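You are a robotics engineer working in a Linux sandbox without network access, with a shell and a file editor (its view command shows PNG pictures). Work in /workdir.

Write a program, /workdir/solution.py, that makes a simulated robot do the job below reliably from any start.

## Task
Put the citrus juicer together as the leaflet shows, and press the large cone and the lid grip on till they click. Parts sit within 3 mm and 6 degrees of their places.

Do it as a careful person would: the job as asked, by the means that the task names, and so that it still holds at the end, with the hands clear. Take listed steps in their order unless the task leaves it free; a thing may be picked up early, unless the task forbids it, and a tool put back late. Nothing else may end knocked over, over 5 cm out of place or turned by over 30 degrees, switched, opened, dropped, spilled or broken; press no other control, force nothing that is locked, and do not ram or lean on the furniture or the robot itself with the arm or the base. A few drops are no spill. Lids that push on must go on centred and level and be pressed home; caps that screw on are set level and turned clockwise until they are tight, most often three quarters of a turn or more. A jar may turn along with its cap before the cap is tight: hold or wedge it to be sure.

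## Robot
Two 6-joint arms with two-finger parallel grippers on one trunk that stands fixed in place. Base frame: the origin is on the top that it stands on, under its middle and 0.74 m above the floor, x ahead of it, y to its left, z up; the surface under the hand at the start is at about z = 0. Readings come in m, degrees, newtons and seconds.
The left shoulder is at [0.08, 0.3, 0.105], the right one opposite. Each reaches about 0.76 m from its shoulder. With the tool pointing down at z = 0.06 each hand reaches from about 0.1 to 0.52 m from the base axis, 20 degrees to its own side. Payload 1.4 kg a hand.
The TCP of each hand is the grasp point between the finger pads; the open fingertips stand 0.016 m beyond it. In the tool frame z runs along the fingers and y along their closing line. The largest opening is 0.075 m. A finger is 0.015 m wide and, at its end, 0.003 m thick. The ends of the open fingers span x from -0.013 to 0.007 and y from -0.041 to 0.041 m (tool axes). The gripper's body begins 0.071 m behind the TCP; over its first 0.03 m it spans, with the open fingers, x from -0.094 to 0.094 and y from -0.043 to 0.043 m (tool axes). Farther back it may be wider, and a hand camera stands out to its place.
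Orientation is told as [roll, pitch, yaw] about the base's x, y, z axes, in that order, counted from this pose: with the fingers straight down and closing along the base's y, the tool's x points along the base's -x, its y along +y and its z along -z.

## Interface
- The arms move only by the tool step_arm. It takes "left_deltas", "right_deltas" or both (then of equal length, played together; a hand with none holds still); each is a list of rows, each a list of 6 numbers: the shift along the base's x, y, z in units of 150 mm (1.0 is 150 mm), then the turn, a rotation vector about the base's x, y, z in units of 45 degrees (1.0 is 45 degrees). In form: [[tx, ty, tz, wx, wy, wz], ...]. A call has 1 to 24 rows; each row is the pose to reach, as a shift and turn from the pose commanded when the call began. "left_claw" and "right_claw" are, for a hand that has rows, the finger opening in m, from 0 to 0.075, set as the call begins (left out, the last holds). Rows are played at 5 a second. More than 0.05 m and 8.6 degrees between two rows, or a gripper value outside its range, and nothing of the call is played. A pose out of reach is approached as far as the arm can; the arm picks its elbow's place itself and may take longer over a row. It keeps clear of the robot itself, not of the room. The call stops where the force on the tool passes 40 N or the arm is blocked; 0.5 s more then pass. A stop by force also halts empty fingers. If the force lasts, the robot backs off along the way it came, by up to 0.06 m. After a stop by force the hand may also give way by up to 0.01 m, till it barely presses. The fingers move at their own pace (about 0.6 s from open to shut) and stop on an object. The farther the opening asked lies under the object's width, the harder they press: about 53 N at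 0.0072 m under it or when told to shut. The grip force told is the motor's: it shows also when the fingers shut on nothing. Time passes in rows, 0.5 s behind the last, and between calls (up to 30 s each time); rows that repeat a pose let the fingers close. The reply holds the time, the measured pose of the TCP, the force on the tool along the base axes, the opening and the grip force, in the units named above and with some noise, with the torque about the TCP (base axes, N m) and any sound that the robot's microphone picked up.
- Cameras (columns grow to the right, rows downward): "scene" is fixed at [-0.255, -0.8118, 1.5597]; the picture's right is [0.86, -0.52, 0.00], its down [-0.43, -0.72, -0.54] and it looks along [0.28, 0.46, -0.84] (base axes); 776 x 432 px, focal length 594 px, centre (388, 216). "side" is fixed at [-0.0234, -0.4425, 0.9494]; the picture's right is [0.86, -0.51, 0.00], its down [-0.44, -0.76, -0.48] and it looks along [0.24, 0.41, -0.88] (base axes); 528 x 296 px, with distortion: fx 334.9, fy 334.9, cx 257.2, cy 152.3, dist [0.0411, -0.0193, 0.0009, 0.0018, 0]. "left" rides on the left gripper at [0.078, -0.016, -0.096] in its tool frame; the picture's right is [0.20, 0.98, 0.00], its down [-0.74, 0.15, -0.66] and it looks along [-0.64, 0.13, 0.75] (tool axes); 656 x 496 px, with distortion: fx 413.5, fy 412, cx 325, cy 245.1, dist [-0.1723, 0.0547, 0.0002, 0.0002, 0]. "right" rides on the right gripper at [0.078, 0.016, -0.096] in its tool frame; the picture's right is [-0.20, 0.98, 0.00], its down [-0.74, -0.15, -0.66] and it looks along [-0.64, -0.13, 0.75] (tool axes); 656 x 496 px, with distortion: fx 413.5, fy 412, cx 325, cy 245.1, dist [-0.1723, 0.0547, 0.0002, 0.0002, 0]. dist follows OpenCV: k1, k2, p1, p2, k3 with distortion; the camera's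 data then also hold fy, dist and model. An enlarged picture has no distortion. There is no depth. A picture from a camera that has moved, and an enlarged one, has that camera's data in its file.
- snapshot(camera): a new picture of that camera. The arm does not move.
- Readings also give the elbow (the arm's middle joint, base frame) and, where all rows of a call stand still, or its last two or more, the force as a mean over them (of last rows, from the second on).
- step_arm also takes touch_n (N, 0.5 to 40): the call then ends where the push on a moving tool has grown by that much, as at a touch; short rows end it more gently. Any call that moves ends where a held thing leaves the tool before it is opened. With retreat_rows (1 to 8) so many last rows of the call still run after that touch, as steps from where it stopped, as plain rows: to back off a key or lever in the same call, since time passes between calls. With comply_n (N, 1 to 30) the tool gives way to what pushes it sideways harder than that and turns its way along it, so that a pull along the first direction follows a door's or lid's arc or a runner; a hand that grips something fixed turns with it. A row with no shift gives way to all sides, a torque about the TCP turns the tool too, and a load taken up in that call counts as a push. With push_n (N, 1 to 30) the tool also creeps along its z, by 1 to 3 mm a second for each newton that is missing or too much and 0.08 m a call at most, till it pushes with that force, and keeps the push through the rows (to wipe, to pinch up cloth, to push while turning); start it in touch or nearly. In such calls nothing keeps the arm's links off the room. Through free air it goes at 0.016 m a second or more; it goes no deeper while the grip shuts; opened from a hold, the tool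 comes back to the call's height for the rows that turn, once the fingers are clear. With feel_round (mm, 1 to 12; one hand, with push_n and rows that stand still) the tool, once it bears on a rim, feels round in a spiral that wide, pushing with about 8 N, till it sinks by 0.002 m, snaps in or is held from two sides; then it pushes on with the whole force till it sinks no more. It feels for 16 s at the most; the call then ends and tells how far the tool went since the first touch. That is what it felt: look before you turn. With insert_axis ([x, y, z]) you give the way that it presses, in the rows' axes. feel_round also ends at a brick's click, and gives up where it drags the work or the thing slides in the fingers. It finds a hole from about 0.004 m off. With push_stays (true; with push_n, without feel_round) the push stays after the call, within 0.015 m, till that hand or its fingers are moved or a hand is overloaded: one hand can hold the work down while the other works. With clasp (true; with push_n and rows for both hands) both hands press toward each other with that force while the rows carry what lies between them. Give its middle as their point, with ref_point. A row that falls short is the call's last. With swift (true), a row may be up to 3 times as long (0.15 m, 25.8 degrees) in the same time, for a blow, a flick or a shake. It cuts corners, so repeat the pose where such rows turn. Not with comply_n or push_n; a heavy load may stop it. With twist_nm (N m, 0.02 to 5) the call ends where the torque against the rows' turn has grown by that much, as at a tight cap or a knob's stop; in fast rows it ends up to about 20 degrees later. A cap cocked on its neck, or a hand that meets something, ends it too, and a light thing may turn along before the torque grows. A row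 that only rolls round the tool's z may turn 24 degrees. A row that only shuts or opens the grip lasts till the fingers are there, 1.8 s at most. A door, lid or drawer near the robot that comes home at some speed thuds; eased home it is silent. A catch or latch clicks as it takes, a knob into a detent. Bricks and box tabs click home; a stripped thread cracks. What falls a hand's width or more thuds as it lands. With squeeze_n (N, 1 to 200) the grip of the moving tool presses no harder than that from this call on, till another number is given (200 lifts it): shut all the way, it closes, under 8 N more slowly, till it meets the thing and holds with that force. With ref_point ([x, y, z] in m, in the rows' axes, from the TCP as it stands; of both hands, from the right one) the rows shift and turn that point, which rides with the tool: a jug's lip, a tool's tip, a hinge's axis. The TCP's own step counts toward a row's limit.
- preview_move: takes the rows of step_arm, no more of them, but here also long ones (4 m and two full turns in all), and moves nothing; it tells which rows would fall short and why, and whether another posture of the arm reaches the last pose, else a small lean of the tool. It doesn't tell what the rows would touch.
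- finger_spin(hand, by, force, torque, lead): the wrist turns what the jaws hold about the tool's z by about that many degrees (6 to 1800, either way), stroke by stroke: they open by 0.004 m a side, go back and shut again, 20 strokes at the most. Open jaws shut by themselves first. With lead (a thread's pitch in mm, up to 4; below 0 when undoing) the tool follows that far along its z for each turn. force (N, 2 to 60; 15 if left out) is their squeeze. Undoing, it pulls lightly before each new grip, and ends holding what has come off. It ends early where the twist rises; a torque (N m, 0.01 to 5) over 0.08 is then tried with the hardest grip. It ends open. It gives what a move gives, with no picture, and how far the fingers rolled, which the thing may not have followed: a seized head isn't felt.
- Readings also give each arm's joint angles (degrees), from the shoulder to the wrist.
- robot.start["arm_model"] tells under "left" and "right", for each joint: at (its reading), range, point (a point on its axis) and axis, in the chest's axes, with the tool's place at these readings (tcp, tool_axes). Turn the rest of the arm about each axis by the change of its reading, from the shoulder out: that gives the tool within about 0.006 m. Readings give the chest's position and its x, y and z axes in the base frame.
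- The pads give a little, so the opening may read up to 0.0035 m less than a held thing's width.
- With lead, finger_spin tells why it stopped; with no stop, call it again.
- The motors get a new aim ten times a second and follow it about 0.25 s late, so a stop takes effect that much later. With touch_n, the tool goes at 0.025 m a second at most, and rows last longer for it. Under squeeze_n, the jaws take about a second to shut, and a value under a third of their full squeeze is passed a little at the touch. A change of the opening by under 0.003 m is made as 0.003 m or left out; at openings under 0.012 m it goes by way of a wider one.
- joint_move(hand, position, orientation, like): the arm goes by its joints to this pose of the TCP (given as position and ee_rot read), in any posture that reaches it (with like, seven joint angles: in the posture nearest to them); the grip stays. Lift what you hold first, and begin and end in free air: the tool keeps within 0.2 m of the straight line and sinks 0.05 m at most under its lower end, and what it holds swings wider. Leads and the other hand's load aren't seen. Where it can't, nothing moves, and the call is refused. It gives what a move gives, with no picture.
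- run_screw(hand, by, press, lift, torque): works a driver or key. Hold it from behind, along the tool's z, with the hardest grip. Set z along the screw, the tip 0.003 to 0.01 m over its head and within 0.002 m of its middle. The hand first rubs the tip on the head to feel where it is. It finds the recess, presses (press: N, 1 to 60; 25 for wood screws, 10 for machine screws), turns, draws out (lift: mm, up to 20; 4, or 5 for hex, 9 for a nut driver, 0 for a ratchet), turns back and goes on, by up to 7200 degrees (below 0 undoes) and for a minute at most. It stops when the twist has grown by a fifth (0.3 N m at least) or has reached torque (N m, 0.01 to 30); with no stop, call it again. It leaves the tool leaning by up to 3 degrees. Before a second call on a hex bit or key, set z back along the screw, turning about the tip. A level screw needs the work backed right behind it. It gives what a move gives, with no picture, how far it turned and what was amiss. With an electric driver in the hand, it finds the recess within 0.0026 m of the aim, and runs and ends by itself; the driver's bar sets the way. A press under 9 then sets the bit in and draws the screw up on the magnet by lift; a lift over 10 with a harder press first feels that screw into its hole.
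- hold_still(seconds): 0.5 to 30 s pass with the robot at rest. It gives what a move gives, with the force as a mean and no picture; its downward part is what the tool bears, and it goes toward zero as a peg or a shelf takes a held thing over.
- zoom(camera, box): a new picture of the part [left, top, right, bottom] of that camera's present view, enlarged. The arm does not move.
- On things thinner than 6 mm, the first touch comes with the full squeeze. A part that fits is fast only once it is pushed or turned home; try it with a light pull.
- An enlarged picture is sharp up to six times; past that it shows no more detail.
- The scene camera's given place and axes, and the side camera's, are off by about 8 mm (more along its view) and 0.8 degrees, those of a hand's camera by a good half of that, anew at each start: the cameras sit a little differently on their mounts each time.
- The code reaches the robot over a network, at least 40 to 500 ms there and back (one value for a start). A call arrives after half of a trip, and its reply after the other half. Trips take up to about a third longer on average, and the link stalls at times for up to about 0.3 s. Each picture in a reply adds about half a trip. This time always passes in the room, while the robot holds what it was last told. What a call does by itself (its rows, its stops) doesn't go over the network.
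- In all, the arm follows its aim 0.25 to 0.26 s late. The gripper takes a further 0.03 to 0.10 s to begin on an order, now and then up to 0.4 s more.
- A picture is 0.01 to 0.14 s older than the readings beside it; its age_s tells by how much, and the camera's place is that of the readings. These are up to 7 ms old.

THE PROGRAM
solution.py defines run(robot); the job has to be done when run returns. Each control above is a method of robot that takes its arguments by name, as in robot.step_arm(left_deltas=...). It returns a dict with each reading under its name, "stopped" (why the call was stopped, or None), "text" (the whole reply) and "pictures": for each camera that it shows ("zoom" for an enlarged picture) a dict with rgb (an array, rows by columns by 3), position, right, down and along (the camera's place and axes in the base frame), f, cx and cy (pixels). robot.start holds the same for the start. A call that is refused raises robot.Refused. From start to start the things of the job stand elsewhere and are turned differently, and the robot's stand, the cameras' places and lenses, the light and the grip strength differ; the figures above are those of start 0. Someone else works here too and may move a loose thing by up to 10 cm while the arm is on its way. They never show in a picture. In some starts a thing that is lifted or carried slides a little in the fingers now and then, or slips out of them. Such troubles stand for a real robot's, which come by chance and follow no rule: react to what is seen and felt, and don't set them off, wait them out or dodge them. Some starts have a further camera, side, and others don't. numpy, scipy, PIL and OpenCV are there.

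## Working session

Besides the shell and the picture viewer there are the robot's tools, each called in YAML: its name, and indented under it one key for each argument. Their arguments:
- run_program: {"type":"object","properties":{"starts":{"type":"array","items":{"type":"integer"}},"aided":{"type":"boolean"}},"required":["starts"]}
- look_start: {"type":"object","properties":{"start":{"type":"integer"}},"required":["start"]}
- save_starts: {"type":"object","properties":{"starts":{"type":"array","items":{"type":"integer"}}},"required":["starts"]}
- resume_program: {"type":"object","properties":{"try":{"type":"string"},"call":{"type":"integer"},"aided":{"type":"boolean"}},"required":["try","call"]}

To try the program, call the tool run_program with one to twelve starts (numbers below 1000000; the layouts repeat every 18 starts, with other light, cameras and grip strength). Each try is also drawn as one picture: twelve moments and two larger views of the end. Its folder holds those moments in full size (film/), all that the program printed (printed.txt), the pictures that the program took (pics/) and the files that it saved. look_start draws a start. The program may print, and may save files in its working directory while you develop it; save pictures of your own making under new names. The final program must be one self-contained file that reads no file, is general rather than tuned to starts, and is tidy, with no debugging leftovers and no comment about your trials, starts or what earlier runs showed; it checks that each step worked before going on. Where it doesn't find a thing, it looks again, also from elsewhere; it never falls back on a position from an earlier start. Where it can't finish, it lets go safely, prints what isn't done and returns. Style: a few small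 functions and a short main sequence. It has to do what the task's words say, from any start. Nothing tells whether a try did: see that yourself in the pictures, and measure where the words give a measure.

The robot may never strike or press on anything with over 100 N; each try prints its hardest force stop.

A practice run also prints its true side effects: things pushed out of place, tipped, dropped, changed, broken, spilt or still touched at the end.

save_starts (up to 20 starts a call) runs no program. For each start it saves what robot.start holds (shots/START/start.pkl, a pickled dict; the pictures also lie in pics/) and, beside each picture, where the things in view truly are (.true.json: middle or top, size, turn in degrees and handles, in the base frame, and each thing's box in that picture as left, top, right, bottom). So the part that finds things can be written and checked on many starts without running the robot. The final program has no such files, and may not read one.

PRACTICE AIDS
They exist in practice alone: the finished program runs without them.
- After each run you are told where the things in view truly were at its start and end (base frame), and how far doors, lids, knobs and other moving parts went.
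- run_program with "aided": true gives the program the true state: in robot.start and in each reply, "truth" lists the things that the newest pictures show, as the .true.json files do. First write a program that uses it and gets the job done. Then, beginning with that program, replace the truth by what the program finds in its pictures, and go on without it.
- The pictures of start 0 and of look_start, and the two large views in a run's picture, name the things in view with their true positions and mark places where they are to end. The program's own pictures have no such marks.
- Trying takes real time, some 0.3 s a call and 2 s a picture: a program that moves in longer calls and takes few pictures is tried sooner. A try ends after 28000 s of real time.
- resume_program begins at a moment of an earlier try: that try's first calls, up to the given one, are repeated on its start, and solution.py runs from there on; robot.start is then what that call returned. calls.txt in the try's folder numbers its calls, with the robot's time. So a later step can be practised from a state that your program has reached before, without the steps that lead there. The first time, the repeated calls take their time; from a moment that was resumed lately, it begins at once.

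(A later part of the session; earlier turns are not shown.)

```bash
cd /workdir && cat src/a_*.py src/b_*.py src/c_*.py
```

```text
"""Put the citrus juicer together with two arms.

Every part is found by fitting its outline to the pictures of the hand cameras. One Kalman filter
holds the parts' poses and the errors of the arms' readings. One arm carries each part to the
juicer while the other watches from the side; the part is lined up by both cameras, lowered by
touch, and checked before the next one is fetched.
"""
import contextlib
import itertools
from collections import namedtuple

import cv2
import numpy as np
from numpy.linalg import inv, norm
from scipy.linalg import block_diag
from scipy.spatial import ConvexHull
from scipy.spatial.transform import Rotation

X, Y, Z = np.eye(3)
DEG = np.pi / 180
RANDOM = np.random.default_rng(0)


class Setback(Exception):
    """A step did not work out."""


# ---------------------------------------------------------------- geometry

def unit(v):
    return v / np.maximum(norm(v, axis=-1, keepdims=True), 1e-12)


def skew(v):
    return np.cross(np.eye(3), np.asarray(v)[..., None, :])


def pose(turn=(0, 0, 0), shift=(0, 0, 0)):
    """4 x 4 poses from rotation vectors and shifts."""
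    turn, shift = np.broadcast_arrays(np.asarray(turn, float), shift)
    k, angle = skew(unit(turn)), norm(turn, axis=-1)[..., None, None]
    at = np.zeros(turn.shape[:-1] + (4, 4))
    at[..., :3, :3] = np.eye(3) + np.sin(angle) * k + (1 - np.cos(angle)) * k @ k
    at[..., :3, 3], at[..., 3, 3] = shift, 1
    return at


def framed(axes, origin):
    """The pose with these three axes."""
    return pose(Rotation.from_matrix(np.transpose(axes)).as_rotvec(), origin)


def raised(at, height):
    return pose(shift=np.multiply.outer(height, Z)) @ at


def apply(at, points):
    return points @ at[:3, :3].T + at[:3, 3]


def change(before, after):
    """Shifts and rotation vectors that lead from poses to poses."""
    turn = after[..., :3, :3] @ before[..., :3, :3].swapaxes(-1, -2)
    turn = Rotation.from_matrix(turn.reshape(-1, 3, 3)).as_rotvec().reshape(turn.shape[:-1])
    return np.concatenate([after[..., :3, 3] - before[..., :3, 3], turn], -1)


def changed(at, step, centre=None):
    """The pose after shifts and turns about a point, by default its origin."""
    centre = at[:3, 3] if centre is None else centre
    return pose(step[..., 3:], centre + step[..., :3]) @ pose(shift=-centre) @ at


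def adjoint(at):
    """Maps a small shift and turn in a frame's own axes to the world's axes and origin."""
    turn = at[:3, :3]
    return np.block([[turn, skew(at[:3, 3]) @ turn], [np.zeros((3, 3)), turn]])


def angle_between(a, b):
    return np.arctan2(norm(np.cross(a, b)), a @ b)


def turn_between(a, b):
    return unit(np.cross(a, b)) * angle_between(a, b)


def pointing(bearing, tilt):
    """Tool poses whose fingers lean by tilt from straight down toward a bearing."""
    return pose(np.multiply.outer(bearing, Z)) @ pose(np.multiply.outer(np.pi - tilt, Y))


def eased(count):
    """Shares of a way that begin and end gently."""
    return (1 - np.cos(np.pi * np.arange(1, count + 1) / count)) / 2


def grid(*values):
    """All combinations of the values, one array for each."""
    return [a.ravel() for a in np.meshgrid(*values, indexing='ij')]


AROUND = unit(np.array([way for way in itertools.product((-1, 0, 1), repeat=3) if any(way)]))


class Solid:
    """The convex hull of some corners."""

    def __init__(self, corners):
        hull = ConvexHull(corners)
        self.corners, self.planes = corners[hull.vertices], np.unique(hull.equations.round(6), axis=0)
        shares = np.array([(i, j, 4 - i - j) for i in range(5) for j in range(5 - i)]) / 4
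        self.skin = np.unique((shares @ corners[hull.simplices]).reshape(-1, 3).round(4), axis=0)
        self.bounds = np.vstack([self.planes, np.c_[AROUND, -(corners @ AROUND.T).max(0)]])

    def gaps(self, points):
        """About how far points are from it, and never farther."""
        return (points @ self.bounds[:, :3].T + self.bounds[:, 3]).max(-1)

    def hides(self, points, eye):
        near, far = (p @ self.planes[:, :3].T + self.planes[:, 3] - .001 for p in (points, eye))
        cut = near / np.where(near == far, 1e-9, near - far)
        enter = np.where(near > 0, np.where(far < 0, cut, 2), 0).max(-1)
        return enter < np.where((far > 0) & (near <= 0), cut, 1).min(-1)


def box(*spans):
    return Solid(np.column_stack(grid(*spans)) / 1000)


class Shape:
    """A solid of revolution. outline: (radius, height, weight of that ring as an edge) in mm, from
    the bottom outward, up and inward again. lines: further edges, as (weight, chain of points).
    sure: the least share of its edges that a picture of it shows. tube: its lines are this thick."""

    def __init__(self, outline, lines=(), sure=.5, clear=False, smooth=True, tube=0, tint=None):
        outline = np.array(outline, float)
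        self.rz, self.weights = outline[:, :2] / 1000, outline[:, 2]
        self.sure, self.clear, self.smooth, self.tube, self.keyed = sure, clear, smooth, tube / 1000, bool(lines)
        self.radius, self.height = self.rz.max(0)
        self.size, self.tint = max(self.radius, self.height / 2), tint
        self.grain = np.clip(self.radius / 16, .0015, .003)
        self.normals = unit(np.diff(self.rz, axis=0)[:, ::-1] * [1, -1])
        chains = [(weight, np.array(chain) / 1000) for weight, chain in lines]
        self.lines = [(weight, a, b) for weight, chain in chains for a, b in zip(chain, chain[1:])]
        self.skin = self.surface()
        ways = np.vstack([self.ring(1, z, 12, 0)[:, :3] for z in (-3, 0, 3)])
        self.hull = Solid(self.skin[(self.skin @ ways.T).argmax(0)])
        self.envelope = np.vstack([self.ring(norm(self.skin[:, :2], axis=1).max() + .008, z, 12, 0)[:, :3]
                                   for z in (-.008, self.height + .008)])

    def surface(self):
        """Points all over the shape."""
        rz = np.vstack([np.linspace(a, b, int(norm(b - a) / .008) + 2)[:-1]
                        for a, b in zip(self.rz, self.rz[1:])])
        rings = [self.ring(r, z, int(r * 700) + 6, 0)[:, :3] for r, z in rz]
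        lines = [np.linspace(a, b, 5) + way * self.tube / 2 for _, a, b in self.lines for way in (X, Y, Z, -Y, -Z)]
        return np.vstack(lines if self.tube else rings + lines[::5])

    @staticmethod
    def ring(r, z, count, weight):
        a = np.linspace(0, 2 * np.pi, count, endpoint=False)
        c, s, one = np.cos(a), np.sin(a), np.ones(count)
        return np.c_[r * c, r * s, z * one, -s, c, 0 * one, weight * one]

    def edges(self, eye):
        """Points, directions and weights of the edges for an eye, all in the shape's frame."""
        gap = self.size / 14
        found = []
        for i, ((r, z), weight) in enumerate(zip(self.rz, self.weights)):
            ring = self.ring(r, z, int(np.clip(2 * np.pi * r / gap, 30, 80)), weight)
            if self.smooth and not self.clear and 0 < i < len(self.normals):
                sight = np.c_[unit(ring[:, :2]) @ eye[:2] - r, eye[2] - ring[:, 2]]
                ring[(sight @ self.normals[i - 1]) * (sight @ self.normals[i]) < 0, 6] = 1
            found.append(ring[ring[:, 6] > 0])
        for weight, a, b in self.straight_edges(eye):
            count = max(int(norm(b - a) / gap + .8), 2)
            along = (np.arange(count)[:, None] + .5) / count
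            found.append(np.c_[a + along * (b - a), np.tile(np.r_[unit(b - a), weight], (count, 1))])
        found = np.vstack(found)
        if not self.clear:
            found = found[~self.hides(found[:, :3], eye)]
        return found[:, :3], found[:, 3:6], found[:, 6]

    def straight_edges(self, eye):
        """Its lines, and those along which its outer faces turn away from the eye."""
        if self.tube:
            return [(weight, *(np.array([a, b]) + side * self.tube * unit(np.cross(b - a, eye - a))))
                    for weight, a, b in self.lines for side in (.5, -.5)]
        lines = list(self.lines)
        for a, b, (nr, nz) in zip(self.rz, self.rz[1:], self.normals):
            c = (nr * a[0] - nz * (eye[2] - a[1])) / max(nr * np.hypot(*eye[:2]), 1e-9)
            if self.smooth and nr > .1 and abs(c) < 1:
                for t in np.arctan2(eye[1], eye[0]) + np.array([1, -1]) * np.arccos(c):
                    lines.append((1, *(np.array([r * np.cos(t), r * np.sin(t), z]) for r, z in (a, b))))
        return lines

    def hides(self, points, eye):
        """Which of the points lie behind the solid."""
        ray = unit(eye - points)
        p = points + ray * .0012 + unit(points * [1, 1, 0]) * 5e-5
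        (r0, z0), (r1, z1) = self.rz[:-1].T, self.rz[1:].T
        z1 = np.where(z1 == z0, z0 + 1e-6, z1)
        slope = (r1 - r0) / (z1 - z0)
        r, dr = r0 + slope * (p[:, 2:] - z0), slope * ray[:, 2:]
        a = (ray[:, :2] ** 2).sum(1)[:, None] - dr * dr
        b = (ray[:, :2] * p[:, :2]).sum(1)[:, None] - r * dr
        c = (p[:, :2] ** 2).sum(1)[:, None] - r * r
        hidden = np.zeros(len(p), bool)
        with np.errstate(invalid='ignore', divide='ignore'):
            for sign in (1, -1):
                t = (-b + sign * np.sqrt(b * b - a * c)) / a
                z = p[:, 2:] + t * ray[:, 2:]
                hidden |= ((t > 0) & ((z - z0) * (z - z1) <= 0)).any(1)
        return hidden

    def middle(self, at):
        return apply(at, Z * self.height / 2)

    def sample(self, at):
        """Some sixty points of its skin."""
        return apply(at, self.skin[::len(self.skin) // 60 + 1])

    def resting(self, tilt, bearing=0.):
        """The pose in which it lies on the table, tilted toward a bearing, with its middle over the origin."""
        at = pose(Z * bearing) @ pose(Y * tilt)
        return pose(shift=-np.r_[self.middle(at)[:2], apply(at, self.skin)[:, 2].min()]) @ at

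    def tilts(self):
        """The tilts other than upright at which it can lie."""
        hull = ConvexHull(np.vstack([self.rz, self.rz * [-1, 1]]))
        centre, found = np.array([0, self.skin[:, 2].mean()]), []
        for (a, b), (nr, nz, _) in zip(hull.points[hull.simplices], hull.equations):
            if nr > -1e-6 and nz > -.99 and -.1 < (centre - a) @ (b - a) / norm(b - a) ** 2 < 1.1 and norm(b - a) > .009:
                found.append(np.arctan2(abs(nr), -nz))
        return found


# ---------------------------------------------------------------- the parts and the hand (mm)

def hexagon(across, z):
    corners = np.arange(30, 391, 60) * DEG
    return np.c_[np.cos(corners), np.sin(corners), np.ones(7)] * [across / 3 ** .5, across / 3 ** .5, z]


# tints: the logarithms of red to green and of green to blue, and how far each may be off
GREEN, YELLOW, ORANGE = ((-.45, .6), (.25, .4)), ((.2, 1.2), (.17, .55)), ((.62, .85), (.2, .4))

BASE = Shape([(0, 0, 0), (73, 0, 0), (73.6, 3, 1), (74.4, 10, 1), (75, 19, 0), (68.7, 55.3, 1),
              (12.7, 55.3, 1), (12.7, 73.4, 0), (11.5, 75, .5), (0, 75, 0)])
SOCKET = Shape([(0, 0, 0), (12.7, 0, 1), (12.7, 18.1, .3), (11.5, 19.7, .5), (0, 19.7, 0)],
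               lines=[(2, hexagon(13, 19.7))], sure=.35)
SHAFT = Shape([(0, 0, 0), (6, 3, 0), (6, 105, 0), (4, 108, 0), (0, 108, 0)], smooth=False,
              lines=[(1, pair) for pair in zip(hexagon(12, 3)[:6], hexagon(12, 105))]
              + [(1, hexagon(8, 108)), (1, hexagon(12, 105))])
HOLDER = Shape([(0, 0, 0), (10.5, 0, 1), (10.5, 25, 1), (7.5, 25, 0), (7.5, 0, 0)])
RACKED_SHAFT = Shape([(0, 0, 0), (10.5, 0, .5), (10.5, 25, .5), (6.6, 25, 0), (6.6, 105, 0), (4, 108, .5), (0, 108, 0)])
JUG = Shape([(14.4, 0, .3), (66.1, 0, 1), (76.5, 84.5, 1), (74.1, 84.5, 1), (63.6, 3.8, 1),
             (17.2, 3.8, .5), (17.2, 53.6, 1), (14.4, 53.6, .5)], sure=.3, clear=True)
HANDLE = Shape([(0, 0, 0), (60, 84, 0)], clear=True, tube=11, sure=.3,
               lines=[(1, [(77, 0, 71), (98, 0, 71), (108, 0, 60), (103, 0, 32), (92, 0, 23), (71, 0, 23)])])
COLLAR = Shape([(7.85, 8.3, 0), (17.6, 8.3, 0), (17.6, 0, 1), (22.5, 0, 1), (22.5, 12.8, 1), (7.85, 12.8, 1),
                (7.85, 8.3, 1)], tint=GREEN)
STRAINER = Shape([(7.6, 0, 0), (61.4, 0, 1), (72, 14, 0), (72, 20.4, 0), (79.5, 20.4, 1), (79.5, 40, 1),
                  (76.5, 40, 1), (76.5, 26.4, .5), (68.9, 25, 0), (68.9, 13, .5), (59, 2.8, 0),
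                  (7.6, 2.8, 1), (7.6, 0, 0)])
DISC = Shape([(0, 0, 0), (54, 0, 1), (54, 2.4, 1), (16, 2.6, .5), (16, 16.5, 1), (7.7, 16.5, 1), (7.7, 0, 0)],
             tint=YELLOW)
SMALL_CONE = Shape([(0, 0, 0), (27.3, 0, 1), (27.3, 2.5, 1), (21.3, 2.5, .3), (21.3, 11.4, 0), (18.8, 24.2, 0),
                    (10.9, 38.8, 0), (3.3, 45.9, 0), (0, 45.9, 0)], tint=YELLOW)
LARGE_CONE = Shape([(0, 0, 0), (29.5, 0, 1), (29.5, 12, .3), (25.8, 28.2, 0), (15.5, 47.3, 0),
                    (2.8, 58.4, 0), (0, 58.4, 0)], tint=ORANGE)
LID = Shape([(80.5, 0, 0), (83.5, .3, 1), (83.5, 10.1, 1), (76.4, 12.9, .5), (66.2, 40.5, .5), (40, 57.6, .5),
             (15.1, 58.5, 0), (15.1, 60.8, 1), (6.7, 60.8, .5), (6.7, 74, 1), (0, 74, 0)], sure=.4, clear=True)
GRIP = Shape([(0, 13, 0), (7, 13, 0), (7, 0, 1), (12, 0, 1), (12, 5.9, .1), (16.15, 11.05, .2),
              (16.15, 21.1, 1), (0, 21.1, 0)], tint=ORANGE)

# pinch: radius, height and width of the place where it is held. gape: how much wider the fingers open.
# host: the part that it meets first. bed: the one that centres it in the end.
# entry, seat: heights of its foot over the base's foot where it meets its host and where it ends.
Design = namedtuple('Design', 'name shape pinch host bed entry seat weight gape hexagon click',
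                    defaults=(.2, .02, False, False))
STEPS = [Design('shaft', SHAFT, (0, .085, .012), 'socket', 'socket', .075, .055, hexagon=True),
         Design('jug', JUG, (0, .043, .0344), 'shaft', 'base', .163, .0553, weight=2.5),
         Design('collar', COLLAR, (0, .009, .045), 'shaft', 'jug', .1565, .1022),
         Design('strainer', STRAINER, (.078, .035, .003), 'shaft', 'base', .163, .1195, weight=1),
         Design('pulp disc', DISC, (0, .0116, .032), 'shaft', 'strainer', .163, .1232),
         Design('small cone', SMALL_CONE, (0, .0125, .042), 'shaft', 'pulp disc', .163, .1394, gape=.009,
                hexagon=True),
         Design('large cone', LARGE_CONE, (0, .009, .059), 'small cone', 'small cone', .185, .1433, click=True),
         Design('lid', LID, (0, .071, .0134), 'strainer', 'strainer', .1595, .1525, weight=1, gape=.011),
         Design('lid grip', GRIP, (0, .0165, .0323), 'lid', 'lid', .2265, .2135, click=True)]

FINGER_EDGE = np.array([(6.5, 18.3, -38), (6.2, 7.55, -11.7), (5.9, 2.8, 15.7), (5.5, .2, 16), (-5.4, .2, 15.9),
                        (-18.2, .2, 1.5), (-50, 2.2, -35)])
OPEN_FINGERS = Shape([(0, -20, 0), (20, 0, 0)], clear=True, smooth=False,
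                     lines=[(1, (FINGER_EDGE + [0, 37.5, 0]) * [1, side, 1]) for side in (1, -1)])
FINGER = np.array([(6, 0, 16), (6, 3, 16), (-6, 0, 16), (-6, 3, 16), (8, 26, -52), (-92, 0, -47),
                   (-92, 27, -47), (8, 0, -71), (8, 27, -71), (-92, 0, -71), (-92, 27, -71)]) / 1000
FINGERS = [Solid(FINGER * [1, side, 1]) for side in (1, -1)]
HAND = [box((-94, 10), (-50, 50), (-101, -66)), box((-80, -8), (-35, 35), (-200, -100))]
CAMERA = box((-15, 15), (-15, 15), (-22, 6))
LINK = box((-32, 32), (-32, 32), (-32, 32))
POST = Shape([(0, 0, 0), (50, 0, 0), (30, 100, 0), (30, 500, 0)])
PAD = .011
WIDEST = .075


# ---------------------------------------------------------------- fitting shapes to pictures

Edges = namedtuple('Edges', 'points uv normal weight pull')
Fit = namedtuple('Fit', 'score at cov edges')


class View:
    """A pinhole camera, the things that may stand in its way, and perhaps its picture."""

    def __init__(self, at, f, centre, size, rgb=None):
        self.at, self.f, self.centre, self.size, self.rgb = at, f, np.array(centre), np.array(size), rgb
        self.blockers, self.maps = [], {}
        if rgb is not None:
            self.smooth = cv2.GaussianBlur(rgb.astype(np.float32), (0, 0), 1.)

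    def project(self, points):
        local = apply(inv(self.at), points)
        return self.centre + self.f * local[..., :2] / np.maximum(local[..., 2:], .001)

    def depth(self, point):
        return (point - self.at[:3, 3]) @ self.at[:3, 2]

    def along(self, shape, at, across, deep):
        """Covariance of a pose that is known within across, but within deep along the line of sight."""
        ray = unit(shape.middle(at) - self.at[:3, 3])
        return loose(across, 6 * DEG) + block_diag(np.outer(ray, ray) * deep ** 2, np.zeros((3, 3)))

    def frames(self, points, margin=0.):
        """Which points lie within the picture, or within a margin of it."""
        slack = margin * self.f / np.maximum(self.depth(points), .1)[:, None]
        return (abs(self.project(points) - self.size / 2) < self.size / 2 - 4 + slack).all(1)

    def shows(self, points):
        free = self.frames(points)
        for solid, at in self.blockers:
            back = inv(at)
            free[free] = ~solid.hides(apply(back, points[free]), apply(back, self.at[:3, 3]))
        return free

    def sample(self, uv):
        return cv2.remap(self.smooth, uv.astype(np.float32), None, cv2.INTER_LINEAR,
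                         borderMode=cv2.BORDER_REPLICATE)

    def edges(self, shape, at):
        """The edges of a shape that the view shows. pull: how far each moves along its normal
        for a shift and a turn of the shape about its middle."""
        points, ways, weights = shape.edges(apply(inv(at), self.at[:3, 3]))
        points, ways = apply(at, points), ways @ at[:3, :3].T
        free = self.shows(points)
        points, ways, weights = points[free], ways[free], weights[free]
        uv = self.project(points)
        tangent = (self.project(points + 1e-5 * ways) - uv) / 1e-5
        normal = unit(tangent[:, ::-1] * [1, -1])
        pull = np.stack([((self.project(points + 1e-5 * e) - uv) * normal).sum(1) / 1e-5 for e in (X, Y, Z)], 1)
        weights = weights * np.minimum(1, 2 * norm(tangent, axis=1) / norm(pull, axis=1))
        return Edges(points, uv, normal, weights, np.c_[pull, np.cross(points - shape.middle(at), pull)])

    def edge_maps(self, scale):
        """For twelve directions, where an edge across that direction stands out in the picture, shrunk by scale."""
        if scale not in self.maps:
            small = cv2.resize(self.smooth, None, fx=scale, fy=scale, interpolation=cv2.INTER_AREA)
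            gx, gy = (cv2.Sobel(small, cv2.CV_32F, i, 1 - i) / 8 for i in (1, 0))
            total = (gx * gx + gy * gy).sum(2)
            strength = total / (total + (small.mean(2) + 20) / 16)
            ways = [np.float32(((gx * np.cos(a) + gy * np.sin(a)) ** 2).sum(2) / (total + 1e-6)) ** 8 * strength
                    for a in np.arange(12) * 15 * DEG]
            self.maps[scale] = np.pad([cv2.GaussianBlur(way, (0, 0), 1) - cv2.GaussianBlur(way, (0, 0), 3)
                                       for way in ways], ((0, 0), (1, 1), (1, 1)))
        return self.maps[scale]

    def matches(self, shape, at, shifts):
        """Roughly how well the shape's edges match the picture at each shift from a pose."""
        edges, depth = self.edges(shape, at), self.depth(shape.middle(at))
        if edges.weight.sum() < 10 or depth < .05:
            return np.zeros(len(shifts))
        scale = min(1., 2 ** (np.round(2 * np.log2(depth / (self.f * shape.grain))) / 2))
        maps, every = self.edge_maps(scale), slice(None, None, len(edges.uv) // 120 + 1)
        uv = (self.project(edges.points[every] + shifts[:, None]) + .5) * scale + 1
        u, v = np.clip(uv, 0, np.array(maps.shape[:0:-1]) - 1).astype(int).transpose(2, 0, 1)
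        way = np.round(np.arctan2(*edges.normal[every].T[::-1]) / (15 * DEG)).astype(int) % 12
        return maps[way, v, u] @ edges.weight[every] / edges.weight[every].sum()

    def tinted(self, shape, uv):
        """How near the picture's colour at these pixels is to the shape's, from 0 to 1."""
        if shape.tint is None:
            return np.ones(uv.shape[:-1])
        levels = np.log(self.sample(uv) + 8)
        return np.exp(-.5 * (((levels[..., :2] - levels[..., 1:] - shape.tint[0]) / shape.tint[1]) ** 2).sum(-1) ** 2)

    def overlap(self, shape, at):
        """How well a shape's silhouette and the patch of its colour cover each other, from 0 to 1."""
        if shape.tint is None:
            return 1.
        outline = self.project(apply(at, shape.skin))
        spread = np.linspace(-.65, .65, 50) * np.ptp(outline, axis=0).max()
        uv = (outline.min(0) + outline.max(0)) / 2 + np.column_stack(grid(spread, spread))
        inside = (np.c_[uv, np.ones(len(uv))] @ ConvexHull(outline).equations.T).max(1) < 0
        colour = self.tinted(shape, uv[None])[0] > .4
        return (inside & colour).sum() / (inside | colour).sum()


def edge_peaks(view, uv, normal, reach, count):
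    """Offsets along the normals and strengths (0 to 1) of the picture's edges near each pixel."""
    offsets = np.arange(-reach - 2, reach + 3.)
    tangent = normal[:, ::-1] * [1, -1]
    line = uv[:, None] + offsets[:, None] * normal[:, None]
    strips = np.stack([view.sample(line + k * tangent[:, None]) for k in (-3, -1, 1, 3)])
    level = np.sqrt(strips.mean((0, 3))[:, 1:-1] + 20) / 12
    rise = norm((strips[:, :, 2:] - strips[:, :, :-2]).mean(0), axis=2) / 2 / level
    drift = norm((strips[2:] - strips[:2]).mean(0)[:, 1:-1], axis=2) / 4 / level
    left, mid, right = rise[:, :-2], rise[:, 1:-1], rise[:, 2:]
    peak = (mid >= left) & (mid > right) & (mid > 2 * drift[:, 1:-1])
    where = offsets[2:-2] + .5 * (left - right) / np.minimum(left - 2 * mid + right, -1e-6)
    strength = peak * (mid ** 2 / (mid ** 2 + 4) + .02 * np.log1p(mid)) / 1.08
    best = np.argsort(-strength, axis=1)[:, :count]
    return np.take_along_axis(where, best, 1), np.take_along_axis(strength, best, 1)


def agreement(moves, where, strength, width):
    """For trial moves of the edge points: the support by the best edge of the picture, and its offset."""
    support = strength * np.exp(-.5 * ((where - moves[..., None]) / width) ** 2)
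    best = support.argmax(-1)[..., None]
    return support.max(-1), np.take_along_axis(np.broadcast_to(where, support.shape), best, -1)[..., 0]


def fit(view, shape, guess, doubt):
    """Fit a shape's edges to a view, from a guess with this covariance of shift and turn.
    The score is the share of the edges that were found."""
    root = np.linalg.cholesky(doubt)
    at, done, fine = guess, np.zeros(6), max(.8, view.f / 2500)
    for trials, scale in ((120, 1), (40, .3), (1, 0), (1, 0)):
        _, uv, normal, weight, pull = view.edges(shape, at)
        if weight.sum() < 10:
            return Fit(0, guess, doubt, 0)
        pull = pull @ root
        play = np.percentile(norm(pull, axis=1), 80) * scale
        where, strength = edge_peaks(view, uv, normal, int(np.clip(2.5 * play, 4, 90)), 8 if scale else 3)
        steps = RANDOM.normal(size=(trials, 6)) * scale * (np.arange(trials) > 0)[:, None]
        for width in np.geomspace(max(play / 3, 1.5 * fine), fine, 7):
            support, offset = agreement(steps @ pull.T, where, strength, width)
            w = support * weight / (3 * width) ** 2
            info = (w[:, None] * pull.T) @ pull + np.eye(6)
            steps = np.linalg.solve(info, ((w * offset) @ pull - done)[..., None])[..., 0]
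        score = agreement(steps @ pull.T, where, strength, 1.3 * fine)[0] @ weight / weight.sum()
        best = np.argmax(score - .004 * ((steps + done) ** 2).sum(1))
        at, done = changed(at, root @ steps[best], shape.middle(at)), done + steps[best]
    return Fit(score[best], at, root @ inv(info[best]) @ root.T, weight.sum())


def peaks(scores, places, apart, count):
    """The indices of the best scores whose places lie well apart."""
    scores, found = scores.copy(), []
    while len(found) < count and scores.max() > 0:
        found.append(scores.argmax())
        scores[norm(places - places[found[-1]], axis=1) < apart] = 0
    return found


def likely_shifts(view, shape, guess, reach, plane):
    """Three poses, shifted along two axes by up to reach, at which the shape's edges match best."""
    steps = np.arange(-reach, reach, 1.2 * shape.grain)
    shifts = np.column_stack(grid(steps, steps)) @ plane
    return [pose(shift=shifts[i]) @ guess for i in peaks(view.matches(shape, guess, shifts), shifts, .008, 3)]


def loose(shift, turn):
    """Covariance of a pose that is known this well."""
    return np.diag(np.r_[[shift] * 3, [turn] * 3] ** 2)


def best_fit(fits):
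    return max(fits, key=lambda found: found.score)
```

```bash
cd /workdir && cat src/d_*.py src/e_*.py
```

```text
# ---------------------------------------------------------------- what is known

class Belief:
    """A Kalman filter over the errors of all poses. An owner's sway is the Jacobian of its pose."""

    def __init__(self):
        self.cov, self.owners = np.zeros((0, 0)), []

    def enrol(self, owner, spread):
        owner.slots = len(self.cov) + np.arange(len(spread))
        self.cov = block_diag(self.cov, np.diag(np.square(spread)))
        self.owners.append(owner)

    def widen(self, slots, spread, keep=1.):
        self.cov[slots] *= keep
        self.cov[:, slots] *= keep
        self.cov[slots, slots] += np.square(spread)

    def surprise(self, jacobian, miss, noise):
        return miss @ np.linalg.solve(jacobian @ self.cov @ jacobian.T + noise, miss)

    def update(self, jacobian, miss, noise):
        total = jacobian @ self.cov @ jacobian.T + noise
        gain = np.linalg.solve(total, jacobian @ self.cov).T
        self.cov -= gain @ total @ gain.T
        self.cov = (self.cov + self.cov.T) / 2
        for owner in self.owners:
            owner.correct(gain[owner.slots] @ miss)


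class Placed:
    """Something whose pose is known relative to its carrier: an arm, a part, or None for the table."""

    def __init__(self, belief, spread, carrier=None, local=None):
        self.belief, self.carrier, self.local = belief, carrier, local
        belief.enrol(self, spread)

    def place(self):
        return self.carrier.place() @ self.local if self.carrier else self.local

    def sway(self):
        sway = self.carrier.sway() if self.carrier else np.zeros((6, len(self.belief.cov)))
        sway[:, self.slots] += adjoint(self.place())
        return sway

    def correct(self, step):
        if self.local is not None:
            self.local = self.local @ pose(step[3:], step[:3])

    def put(self, at):
        self.local = inv(self.carrier.place()) @ at if self.carrier else at


class Part(Placed):
    """A shape, and what is known of its pose."""

    def __init__(self, belief, name, shape, design=None, carrier=None, local=None):
        super().__init__(belief, np.full(6, 2e-4), carrier, local)
        self.name, self.shape, self.design = name, shape, design
        self.trust, self.clicked, self.last_seen = 0., False, None

    @property
    def known(self):
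        return self.local is not None and (not isinstance(self.carrier, Part) or self.carrier.known)

    def middle(self):
        return self.shape.middle(self.place())

    def sample(self):
        return self.shape.sample(self.place())

    def forget(self):
        self.last_seen, self.carrier, self.local = self.place(), None, None

    def unsettle(self, shift, turn, keep=1.):
        self.belief.widen(self.slots, [shift] * 3 + [turn] * 3, keep)

    def hand_to(self, carrier):
        """From now on it moves with another carrier."""
        at, before = self.place(), self.sway()
        self.carrier = carrier
        self.put(at)
        transfer = np.eye(len(self.belief.cov))
        transfer[self.slots] += adjoint(inv(at)) @ (before - self.sway())
        self.belief.cov = transfer @ self.belief.cov @ transfer.T

    def lies_at(self, height, give, level=None):
        """Tell the belief how high its lowest point is, within give, and that it is upright within level."""
        at = self.place()
        jacobian = (adjoint(pose(shift=-at[:3, 3])) @ self.sway())[2:5]
        miss = np.r_[height - apply(at, self.shape.skin)[:, 2].min(), turn_between(at[:3, 2], Z)[:2]]
        self.belief.update(jacobian, miss, np.diag([give, level or 99, level or 99]) ** 2)


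def camera_pose(picture):
    return framed([picture[axis] for axis in ('right', 'down', 'along')], picture['position'])


class Eye(Placed):
    """A camera, on an arm or fixed in the room."""

    def __init__(self, cell, name, arm=None):
        super().__init__(cell.belief, np.array([.008, .008, .012, .014, .014, .014]) * (.57 if arm else 1), arm)
        self.cell, self.name, self.lens = cell, name, cell.robot.start['pictures'][name]
        self.size = np.array(self.lens['rgb'].shape[1::-1])
        self.put(camera_pose(self.lens))
        self.as_read = self.local

    def picture(self, points=None):
        """A picture without distortion, enlarged to these points."""
        low, high = np.zeros(2), self.size
        if points is not None:
            local = apply(inv(self.place()), points)
            ray = np.clip(local[:, :2] / np.maximum(local[:, 2:], .01), -1, 1)
            r2, (k1, k2) = (ray ** 2).sum(1, keepdims=True), self.lens.get('dist', (0, 0))[:2]
            uv = ray * (1 + k1 * r2 + k2 * r2 ** 2) * self.lens['f'] + [self.lens['cx'], self.lens['cy']]
            half = self.size / 2 * np.clip((np.ptp(uv, axis=0) / self.size).max(), 1 / 6, 1)
            centre = np.clip((uv.min(0) + uv.max(0)) / 2, half, self.size - half)
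            low, high = centre - half, centre + half
        shot = self.cell.call('zoom', camera=self.name, box=[int(v) for v in (*low, *high)])['pictures']['zoom']
        if self.carrier:
            self.carrier.note(camera_pose(shot) @ inv(self.as_read), self.carrier.joints)
        return View(self.place(), shot['f'], (shot['cx'] - .5, shot['cy'] - .5), shot['rgb'].shape[1::-1], shot['rgb'])

    def aim(self, view, part):
        """Bring a view's pose and blockers up to date for a look at a part."""
        view.at, view.blockers = self.place(), self.cell.blockers(self, part)

    def jacobian(self, part):
        """How the errors shift and turn a part as this camera sees it."""
        return adjoint(pose(shift=-part.middle())) @ (part.sway() - self.sway())

    def doubt(self, part):
        jacobian = self.jacobian(part)
        return jacobian @ self.belief.cov @ jacobian.T

    def surround(self, part, margin):
        """Points around all the room that a part may take up."""
        margin += 2.5 * np.sqrt(np.diag(self.doubt(part))[:3].max())
        ways = np.vstack([np.eye(3), -np.eye(3)]) * margin
        return (apply(part.place(), part.shape.hull.corners)[:, None] + ways).reshape(-1, 3)

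    def look(self, *parts, reach=0.):
        """Measure parts in one close picture. The last is sought within reach of where it is expected.
        Tells whether the picture shows that one."""
        view = self.picture(np.vstack([self.surround(part, .004 + reach * .7) for part in parts]))
        for part in parts[:-1]:
            self.measure(view, part)
        return self.measure(view, parts[-1], reach)

    def finds(self, part):
        """Look for a part where it is expected, and then as far as someone may have moved it."""
        return self.look(part, reach=.02) or self.look(part, reach=.11)

    def measure(self, view, part, reach=0.):
        self.aim(view, part)
        shape, guess, doubt = part.shape, part.place(), 3 * self.doubt(part) + loose(.001, DEG)
        spread = np.sqrt(np.diag(doubt)[:3].max())
        found = fit(view, shape, guess, doubt)
        if spread > .008 or (reach and found.score < shape.sure + .15):
            plane = view.at[:3, :2].T if isinstance(part.carrier, Arm) else np.array([X, Y])
            guesses = likely_shifts(view, shape, guess, min(max(reach, 1.5 * spread), .11), plane)
            fits = [fit(view, shape, at, view.along(shape, at, .006, max(spread, reach / 6))) for at in guesses]
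            found = best_fit([found] + [far for far in fits if far.score > found.score + .04])
        coloured = part.carrier is not None or not found.score or view.overlap(shape, found.at) > .3
        return coloured and self.absorb(part, found, sought=reach > 0)

    def absorb(self, part, found, sought=True):
        """Let a fit correct the belief, if it is good enough to be the part. A part of the juicer
        is taken to be far from its place only if it was sought, and then the whole juicer is."""
        if found.score < .8 * part.shape.sure:
            return False
        middle = part.shape.middle(found.at)
        miss = np.r_[middle - part.middle(), change(part.place(), found.at)[3:]]
        ray = middle - self.place()[:3, 3]
        noise = found.cov + loose(2.5e-4, .4 * DEG) + block_diag(np.outer(ray, ray) * .007 ** 2, np.zeros((3, 3)))
        if not part.shape.keyed:
            noise[3:, 3:] += np.outer(found.at[:3, 2], found.at[:3, 2])
        if self.belief.surprise(self.jacobian(part), miss, noise) > 20:
            shift, turn, base = norm(miss[:3]), norm(miss[3:]), self.cell.base
            if part not in (*self.cell.stack, self.cell.socket):
                part.unsettle(shift, turn)
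            elif sought:
                self.belief.widen(base.slots[[0, 1, 5]], [shift, shift, turn])
                if part.design:
                    part.unsettle(.002, 2 * DEG)
            else:
                return False
        self.belief.update(self.jacobian(part), miss, noise)
        return True

    def find_turn(self, part, period):
        """Find how a part is turned about its axis."""
        view = self.picture(apply(part.place(), part.shape.envelope))
        self.aim(view, part)
        doubt, axis = 3 * self.doubt(part) + loose(.001, DEG), part.place()[:3, 2]
        doubt[3:, 3:] += np.outer(axis, axis) * (5 * DEG) ** 2
        found = best_fit(fit(view, part.shape, part.place() @ pose(Z * turn), doubt)
                         for turn in np.arange(0, period, 10 * DEG))
        if found.score >= part.shape.sure:
            part.local = part.local @ pose(Z * change(np.eye(4), inv(part.place()) @ found.at)[5])
            self.belief.widen(part.slots[5:], .2, 0)
        return self.absorb(part, found)


# ---------------------------------------------------------------- the arms

JOINTS = [0, 1, 3, 4, 5, 6]
NOD, FLEX = ([1], [2]), ([3, 4], [0, 1])  # the shoulder for height, the wrist for the two ways across
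FRICTION = np.array([.25, .85, .75, .7, .5, .5]) * DEG
STIFFNESS = np.array([80, 80, 80, 10, 10, 10])
SLACK = np.array([.12, .12, .15, .25, .25, .25]) * DEG
ELBOW_STRAIGHT = 20 * DEG


class Chain:
    """The kinematics of an arm as its readings have them."""

    def __init__(self, start, side):
        model, chest = start['arm_model'][side], framed(start['chest axes'], start['chest position'])
        self.zero, self.limits = np.radians(model['at'])[JOINTS], np.radians(model['range'])[JOINTS]
        self.limits[2, 0] = ELBOW_STRAIGHT
        self.points = apply(chest, np.array(model['point'])[JOINTS])
        self.axes = unit(np.array(model['axis'])[JOINTS]) @ chest[:3, :3].T
        self.tool = chest @ framed(model['tool_axes'], model['tcp'])
        self.screws = np.zeros((6, 4, 4))
        self.screws[:, :3, :3], self.screws[:, :3, 3] = skew(self.axes), np.cross(self.points, self.axes)

    def forward(self, joints):
        """Tool poses, joint axes and joint places."""
        angles = (joints - self.zero)[..., None, None]
        links = np.eye(4) + np.sin(angles) * self.screws + (1 - np.cos(angles)) * (self.screws @ self.screws)
        for i in range(1, 6):
            links[..., i, :, :] = links[..., i - 1, :, :] @ links[..., i, :, :]
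        axes, points = ((links[..., :3, :3] @ v[..., None])[..., 0] for v in (self.axes, self.points))
        return links[..., 5, :, :] @ self.tool, axes, points + links[..., :3, 3]

    def solve(self, goals, seed=None):
        """Joint angles for tool poses, and how far they are from their limits (-1: out of reach)."""
        joints = np.tile(self.zero if seed is None else seed, goals.shape[:-2] + (1,))
        if seed is None:
            wrist = goals[..., :3, 3] - .16 * goals[..., :3, 2] - self.points[0]
            joints[..., 0] = np.arctan2(wrist[..., 1], wrist[..., 0]) * self.axes[0, 2]
        for _ in range(16):
            at, axes, points = self.forward(joints)
            miss = change(at, goals) * [1, 1, 1, .2, .2, .2]
            if abs(miss).max() < 2e-5:
                break
            pull = np.concatenate([np.cross(axes, at[..., None, :3, 3] - points), .2 * axes], -1)
            step = np.linalg.solve(pull @ pull.swapaxes(-1, -2) + 1e-5 * np.eye(6), pull @ miss[..., None])[..., 0]
            step /= np.maximum(1, 2 * abs(step).max(-1, keepdims=True))
            joints = np.clip(joints + step, *self.limits.T)
        room = np.minimum(joints - self.limits[:, 0], self.limits[:, 1] - joints).min(-1)
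        return joints, np.where(norm(miss, axis=-1) < .001, room, -1)


class Arm:
    """An arm. Its true pose is its reading with the errors of its stand and of its joints."""

    def __init__(self, cell, side):
        self.cell, self.side, self.chain = cell, side, Chain(cell.robot.start, side)
        self.shoulder, self.joints, self.load = self.chain.points[0], self.chain.zero, None
        self.stand, self.offsets, self.slack = np.eye(4), np.zeros(6), np.zeros(6)
        self.friction = np.outer([-1, 1], FRICTION)
        cell.belief.enrol(self, np.r_[[.004] * 3, [.01] * 3, [.012] * 3, [.04] * 3, SLACK])
        self.read(cell.robot.start)
        self.aimed, self.eye = self.joints, Eye(cell, side, self)
        self.fingers = Part(cell.belief, 'fingers', OPEN_FINGERS, carrier=self, local=np.eye(4))

    def read(self, reply):
        turn = Rotation.from_euler('xyz', reply[self.side + '_ee_rot'], degrees=True).as_rotvec()
        at = pose(turn, reply[self.side + '_position']) @ pointing(0, 0)
        self.note(at, np.radians(reply[self.side + '_joint angles'])[JOINTS])
        self.opening, self.squeezes = reply[self.side + '_grip_width'], reply[self.side + '_grasp_force'] > 10

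    def note(self, at, joints):
        """Take in a new reading of the tool's pose. The joints' slack changes as they move."""
        joints = self.chain.solve(at, joints)[0]
        keep = np.exp(-max(norm(joints - self.joints) - .002, 0) / .4)
        self.cell.belief.widen(self.slots[12:], SLACK * np.sqrt(1 - keep ** 2), keep)
        self.joints, self.slack = joints, self.slack * keep

    def posture(self, joints):
        """True tool pose, joint axes and joint places for these readings."""
        at, axes, points = self.chain.forward(joints + self.offsets + self.slack)
        return self.stand @ at, axes @ self.stand[:3, :3].T, apply(self.stand, points)

    def place(self):
        return self.posture(self.joints)[0]

    def solve(self, goals, near=False):
        """Readings that bring the tool truly to these poses, and their room to the limits."""
        error = self.offsets + self.slack
        joints, room = self.chain.solve(inv(self.stand) @ goals, self.joints + error if near else None)
        return joints - error, room - abs(error[2])

    def sway(self):
        _, axes, points = self.posture(self.joints)
        turns = np.c_[np.cross(points, axes), axes].T
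        sway = np.zeros((6, len(self.cell.belief.cov)))
        sway[:, self.slots] = np.hstack([adjoint(pose(shift=self.shoulder)), turns, turns])
        return sway

    def correct(self, step):
        self.stand = changed(self.stand, step[:6], self.shoulder)
        self.offsets, self.slack = self.offsets + step[6:12], self.slack + step[12:]

    def bearing(self, point):
        return np.arctan2(*(point - self.shoulder)[1::-1])

    def nodded(self, joints, angle):
        """A posture, raised by the shoulder."""
        return joints - np.eye(6)[1] * angle

    def turned(self, joints, outward):
        """A posture, turned by an angle from straight ahead toward the arm's own side."""
        return np.r_[np.sign(self.shoulder[1]) * self.chain.axes[0, 2] * outward, joints[1:]]

    def solids(self, opening):
        """Fingers, hand and camera, each with its pose in the tool's frame."""
        fingers = [(finger, pose(shift=Y * side * opening / 2)) for finger, side in zip(FINGERS, (1, -1))]
        return fingers + [(solid, np.eye(4)) for solid in HAND] + [(CAMERA, self.eye.local)]

    def skeleton(self, joints):
        """The tool's pose, and the line through the links up to the motor that juts out of the wrist."""
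        tool, axes, points = self.posture(joints)
        return tool, np.vstack([points[:5], points[4] + .03 * axes[4] * np.sign(axes[4] @ (points[4] - points[5]))])

    def body(self):
        """The solids of the hand and the links, each with its pose."""
        tool, pivots = self.skeleton(self.joints)
        links = [Solid(np.vstack([a + LINK.corners, b + LINK.corners])) for a, b in zip(pivots, pivots[1:])]
        return [(solid, tool @ at) for solid, at in self.solids(self.opening)] + [(link, np.eye(4)) for link in links]

    def command(self, aims, opening=None, **options):
        """Send the joints' aims, one for each row."""
        aims = np.clip(aims, *(self.chain.limits + [DEG / 2, -DEG / 2]).T)
        if opening is not None:
            options[self.side + '_claw'] = float(np.clip(opening, 0, WIDEST))
        for rows in np.array_split(aims, (len(aims) + 23) // 24):
            poses = self.chain.forward(np.vstack([self.aimed, rows]))[0]
            deltas = change(poses[0], poses[1:]) / np.repeat([.15, 45 * DEG], 3)
            reply = self.cell.call('step_arm', **{self.side + '_deltas': deltas.tolist()}, **options)
            stop = reply['stopped'] or ('out of reach' in reply['text'] and 'a pose is out of reach')
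            self.aimed = self.joints if stop else rows[-1]
            if self.load and self.opening < .6 * self.load.design.pinch[2] - .001:
                part, self.load = self.load, None
                self.cell.lose(part)
                raise Setback(f'the {part.name} slipped out')
            if stop or 'leant on' in reply['text']:
                raise Setback(stop or 'an arm touched something')

    def play(self, path, opening=None, free=True):
        """Follow a path of readings, each joint aimed past it by what its friction holds back.
        In free air, what the joints end off the path tells their friction better; if that is much,
        something is in the way, and the arm goes back."""
        weight, lead, aims = self.load.design.weight if self.load else 0, np.zeros(6), []
        for step, joints in zip(np.diff([self.joints, *path], axis=0), path):
            lead = np.clip(lead + 10 * step, *self.friction)
            aims.append(joints + lead + self.strain(joints, weight))
        self.command(self.ramp(aims[0])[:-1] + aims + [aims[-1], aims[-1], aims[-1] - lead], opening)
        if free and norm((self.posture(path[-1])[0] - self.place())[:3, 3]) > .025:
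            self.play(path[norm(path - self.joints, axis=1).argmin()::-1], free=False)
            raise Setback('something is in the way')
        if free:
            self.friction += (self.friction == lead) * (path[-1] - self.joints) / 4
            self.friction = np.clip(self.friction, np.outer([-1.7, .3], FRICTION), np.outer([-.3, 1.7], FRICTION))

    def strain(self, joints, force):
        """How far past a posture the soft joints are aimed to bear a downward force at the pads."""
        tool, axes, points = self.chain.forward(joints)
        return np.cross(axes, apply(tool, PAD * Z) - points)[:, 2] * force / STIFFNESS

    def ramp(self, aim):
        """Small steps from the last aim to another."""
        return list(np.linspace(self.aimed, aim, int(abs(aim - self.aimed).sum() / (4 * DEG)) + 2)[1:])

    def glide(self, goal, stride=.008, free=True):
        """Move the tool in a straight line."""
        step = change(self.place(), goal)
        count = int(max(norm(step[:3]) / stride, norm(step[3:]) / (3 * DEG))) + 3
        path, room = self.solve(changed(self.place(), np.outer(eased(count), step)), near=True)
        if room[-1] < -.5:
            raise Setback('a pose is out of reach')
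        self.play(path, free=free)

    def nudge(self, point, shift, joints, ways):
        """Shift a point that moves with the tool by a few joints alone, which spares the others' friction."""
        _, axes, points = self.posture(self.joints)
        pull, step = np.cross(axes, point - points)[np.ix_(joints, ways)], np.zeros(6)
        step[joints] = np.linalg.lstsq(pull.T, shift[ways], rcond=.2)[0]
        self.play(self.joints + np.outer(eased(3 + int(norm(shift[ways]) / .002)), step), free=False)

    def settle(self, goal, within, spot=PAD * Z, free=True):
        """Glide to a pose, and nudge a spot of the tool's frame to where it should be. Tells what is left."""
        for _ in range(6):
            point = apply(self.place(), spot)
            miss = apply(goal, spot) - point
            if norm(miss[:2]) > .003 or abs(miss[2]) > .006 or norm(change(self.place(), goal)[3:]) > 2 * DEG:
                self.glide(goal, .005, free)
            elif abs(miss[2]) > within + .001:
                self.nudge(point, miss, *NOD)
            elif norm(miss[:2]) > within:
                self.nudge(point, miss, *FLEX)
            else:
                break
        return norm(apply(goal, spot) - apply(self.place(), spot))

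    def relax(self):
        self.command(self.ramp(self.joints) + [self.joints])

    def grip(self, opening, **options):
        """Rest where the arm is, and move the fingers."""
        self.command(self.ramp(self.joints) + [self.joints] * 5, opening, **options)

    def bear_down(self, tool, force):
        """Push the pads straight down from a tool pose, by the give of the joints."""
        joints = self.solve(tool, near=True)[0]
        lead = self.strain(joints, -force)
        aim = joints + lead + np.clip(lead, -FRICTION, FRICTION)
        self.command(self.ramp(aim) + [aim])
```

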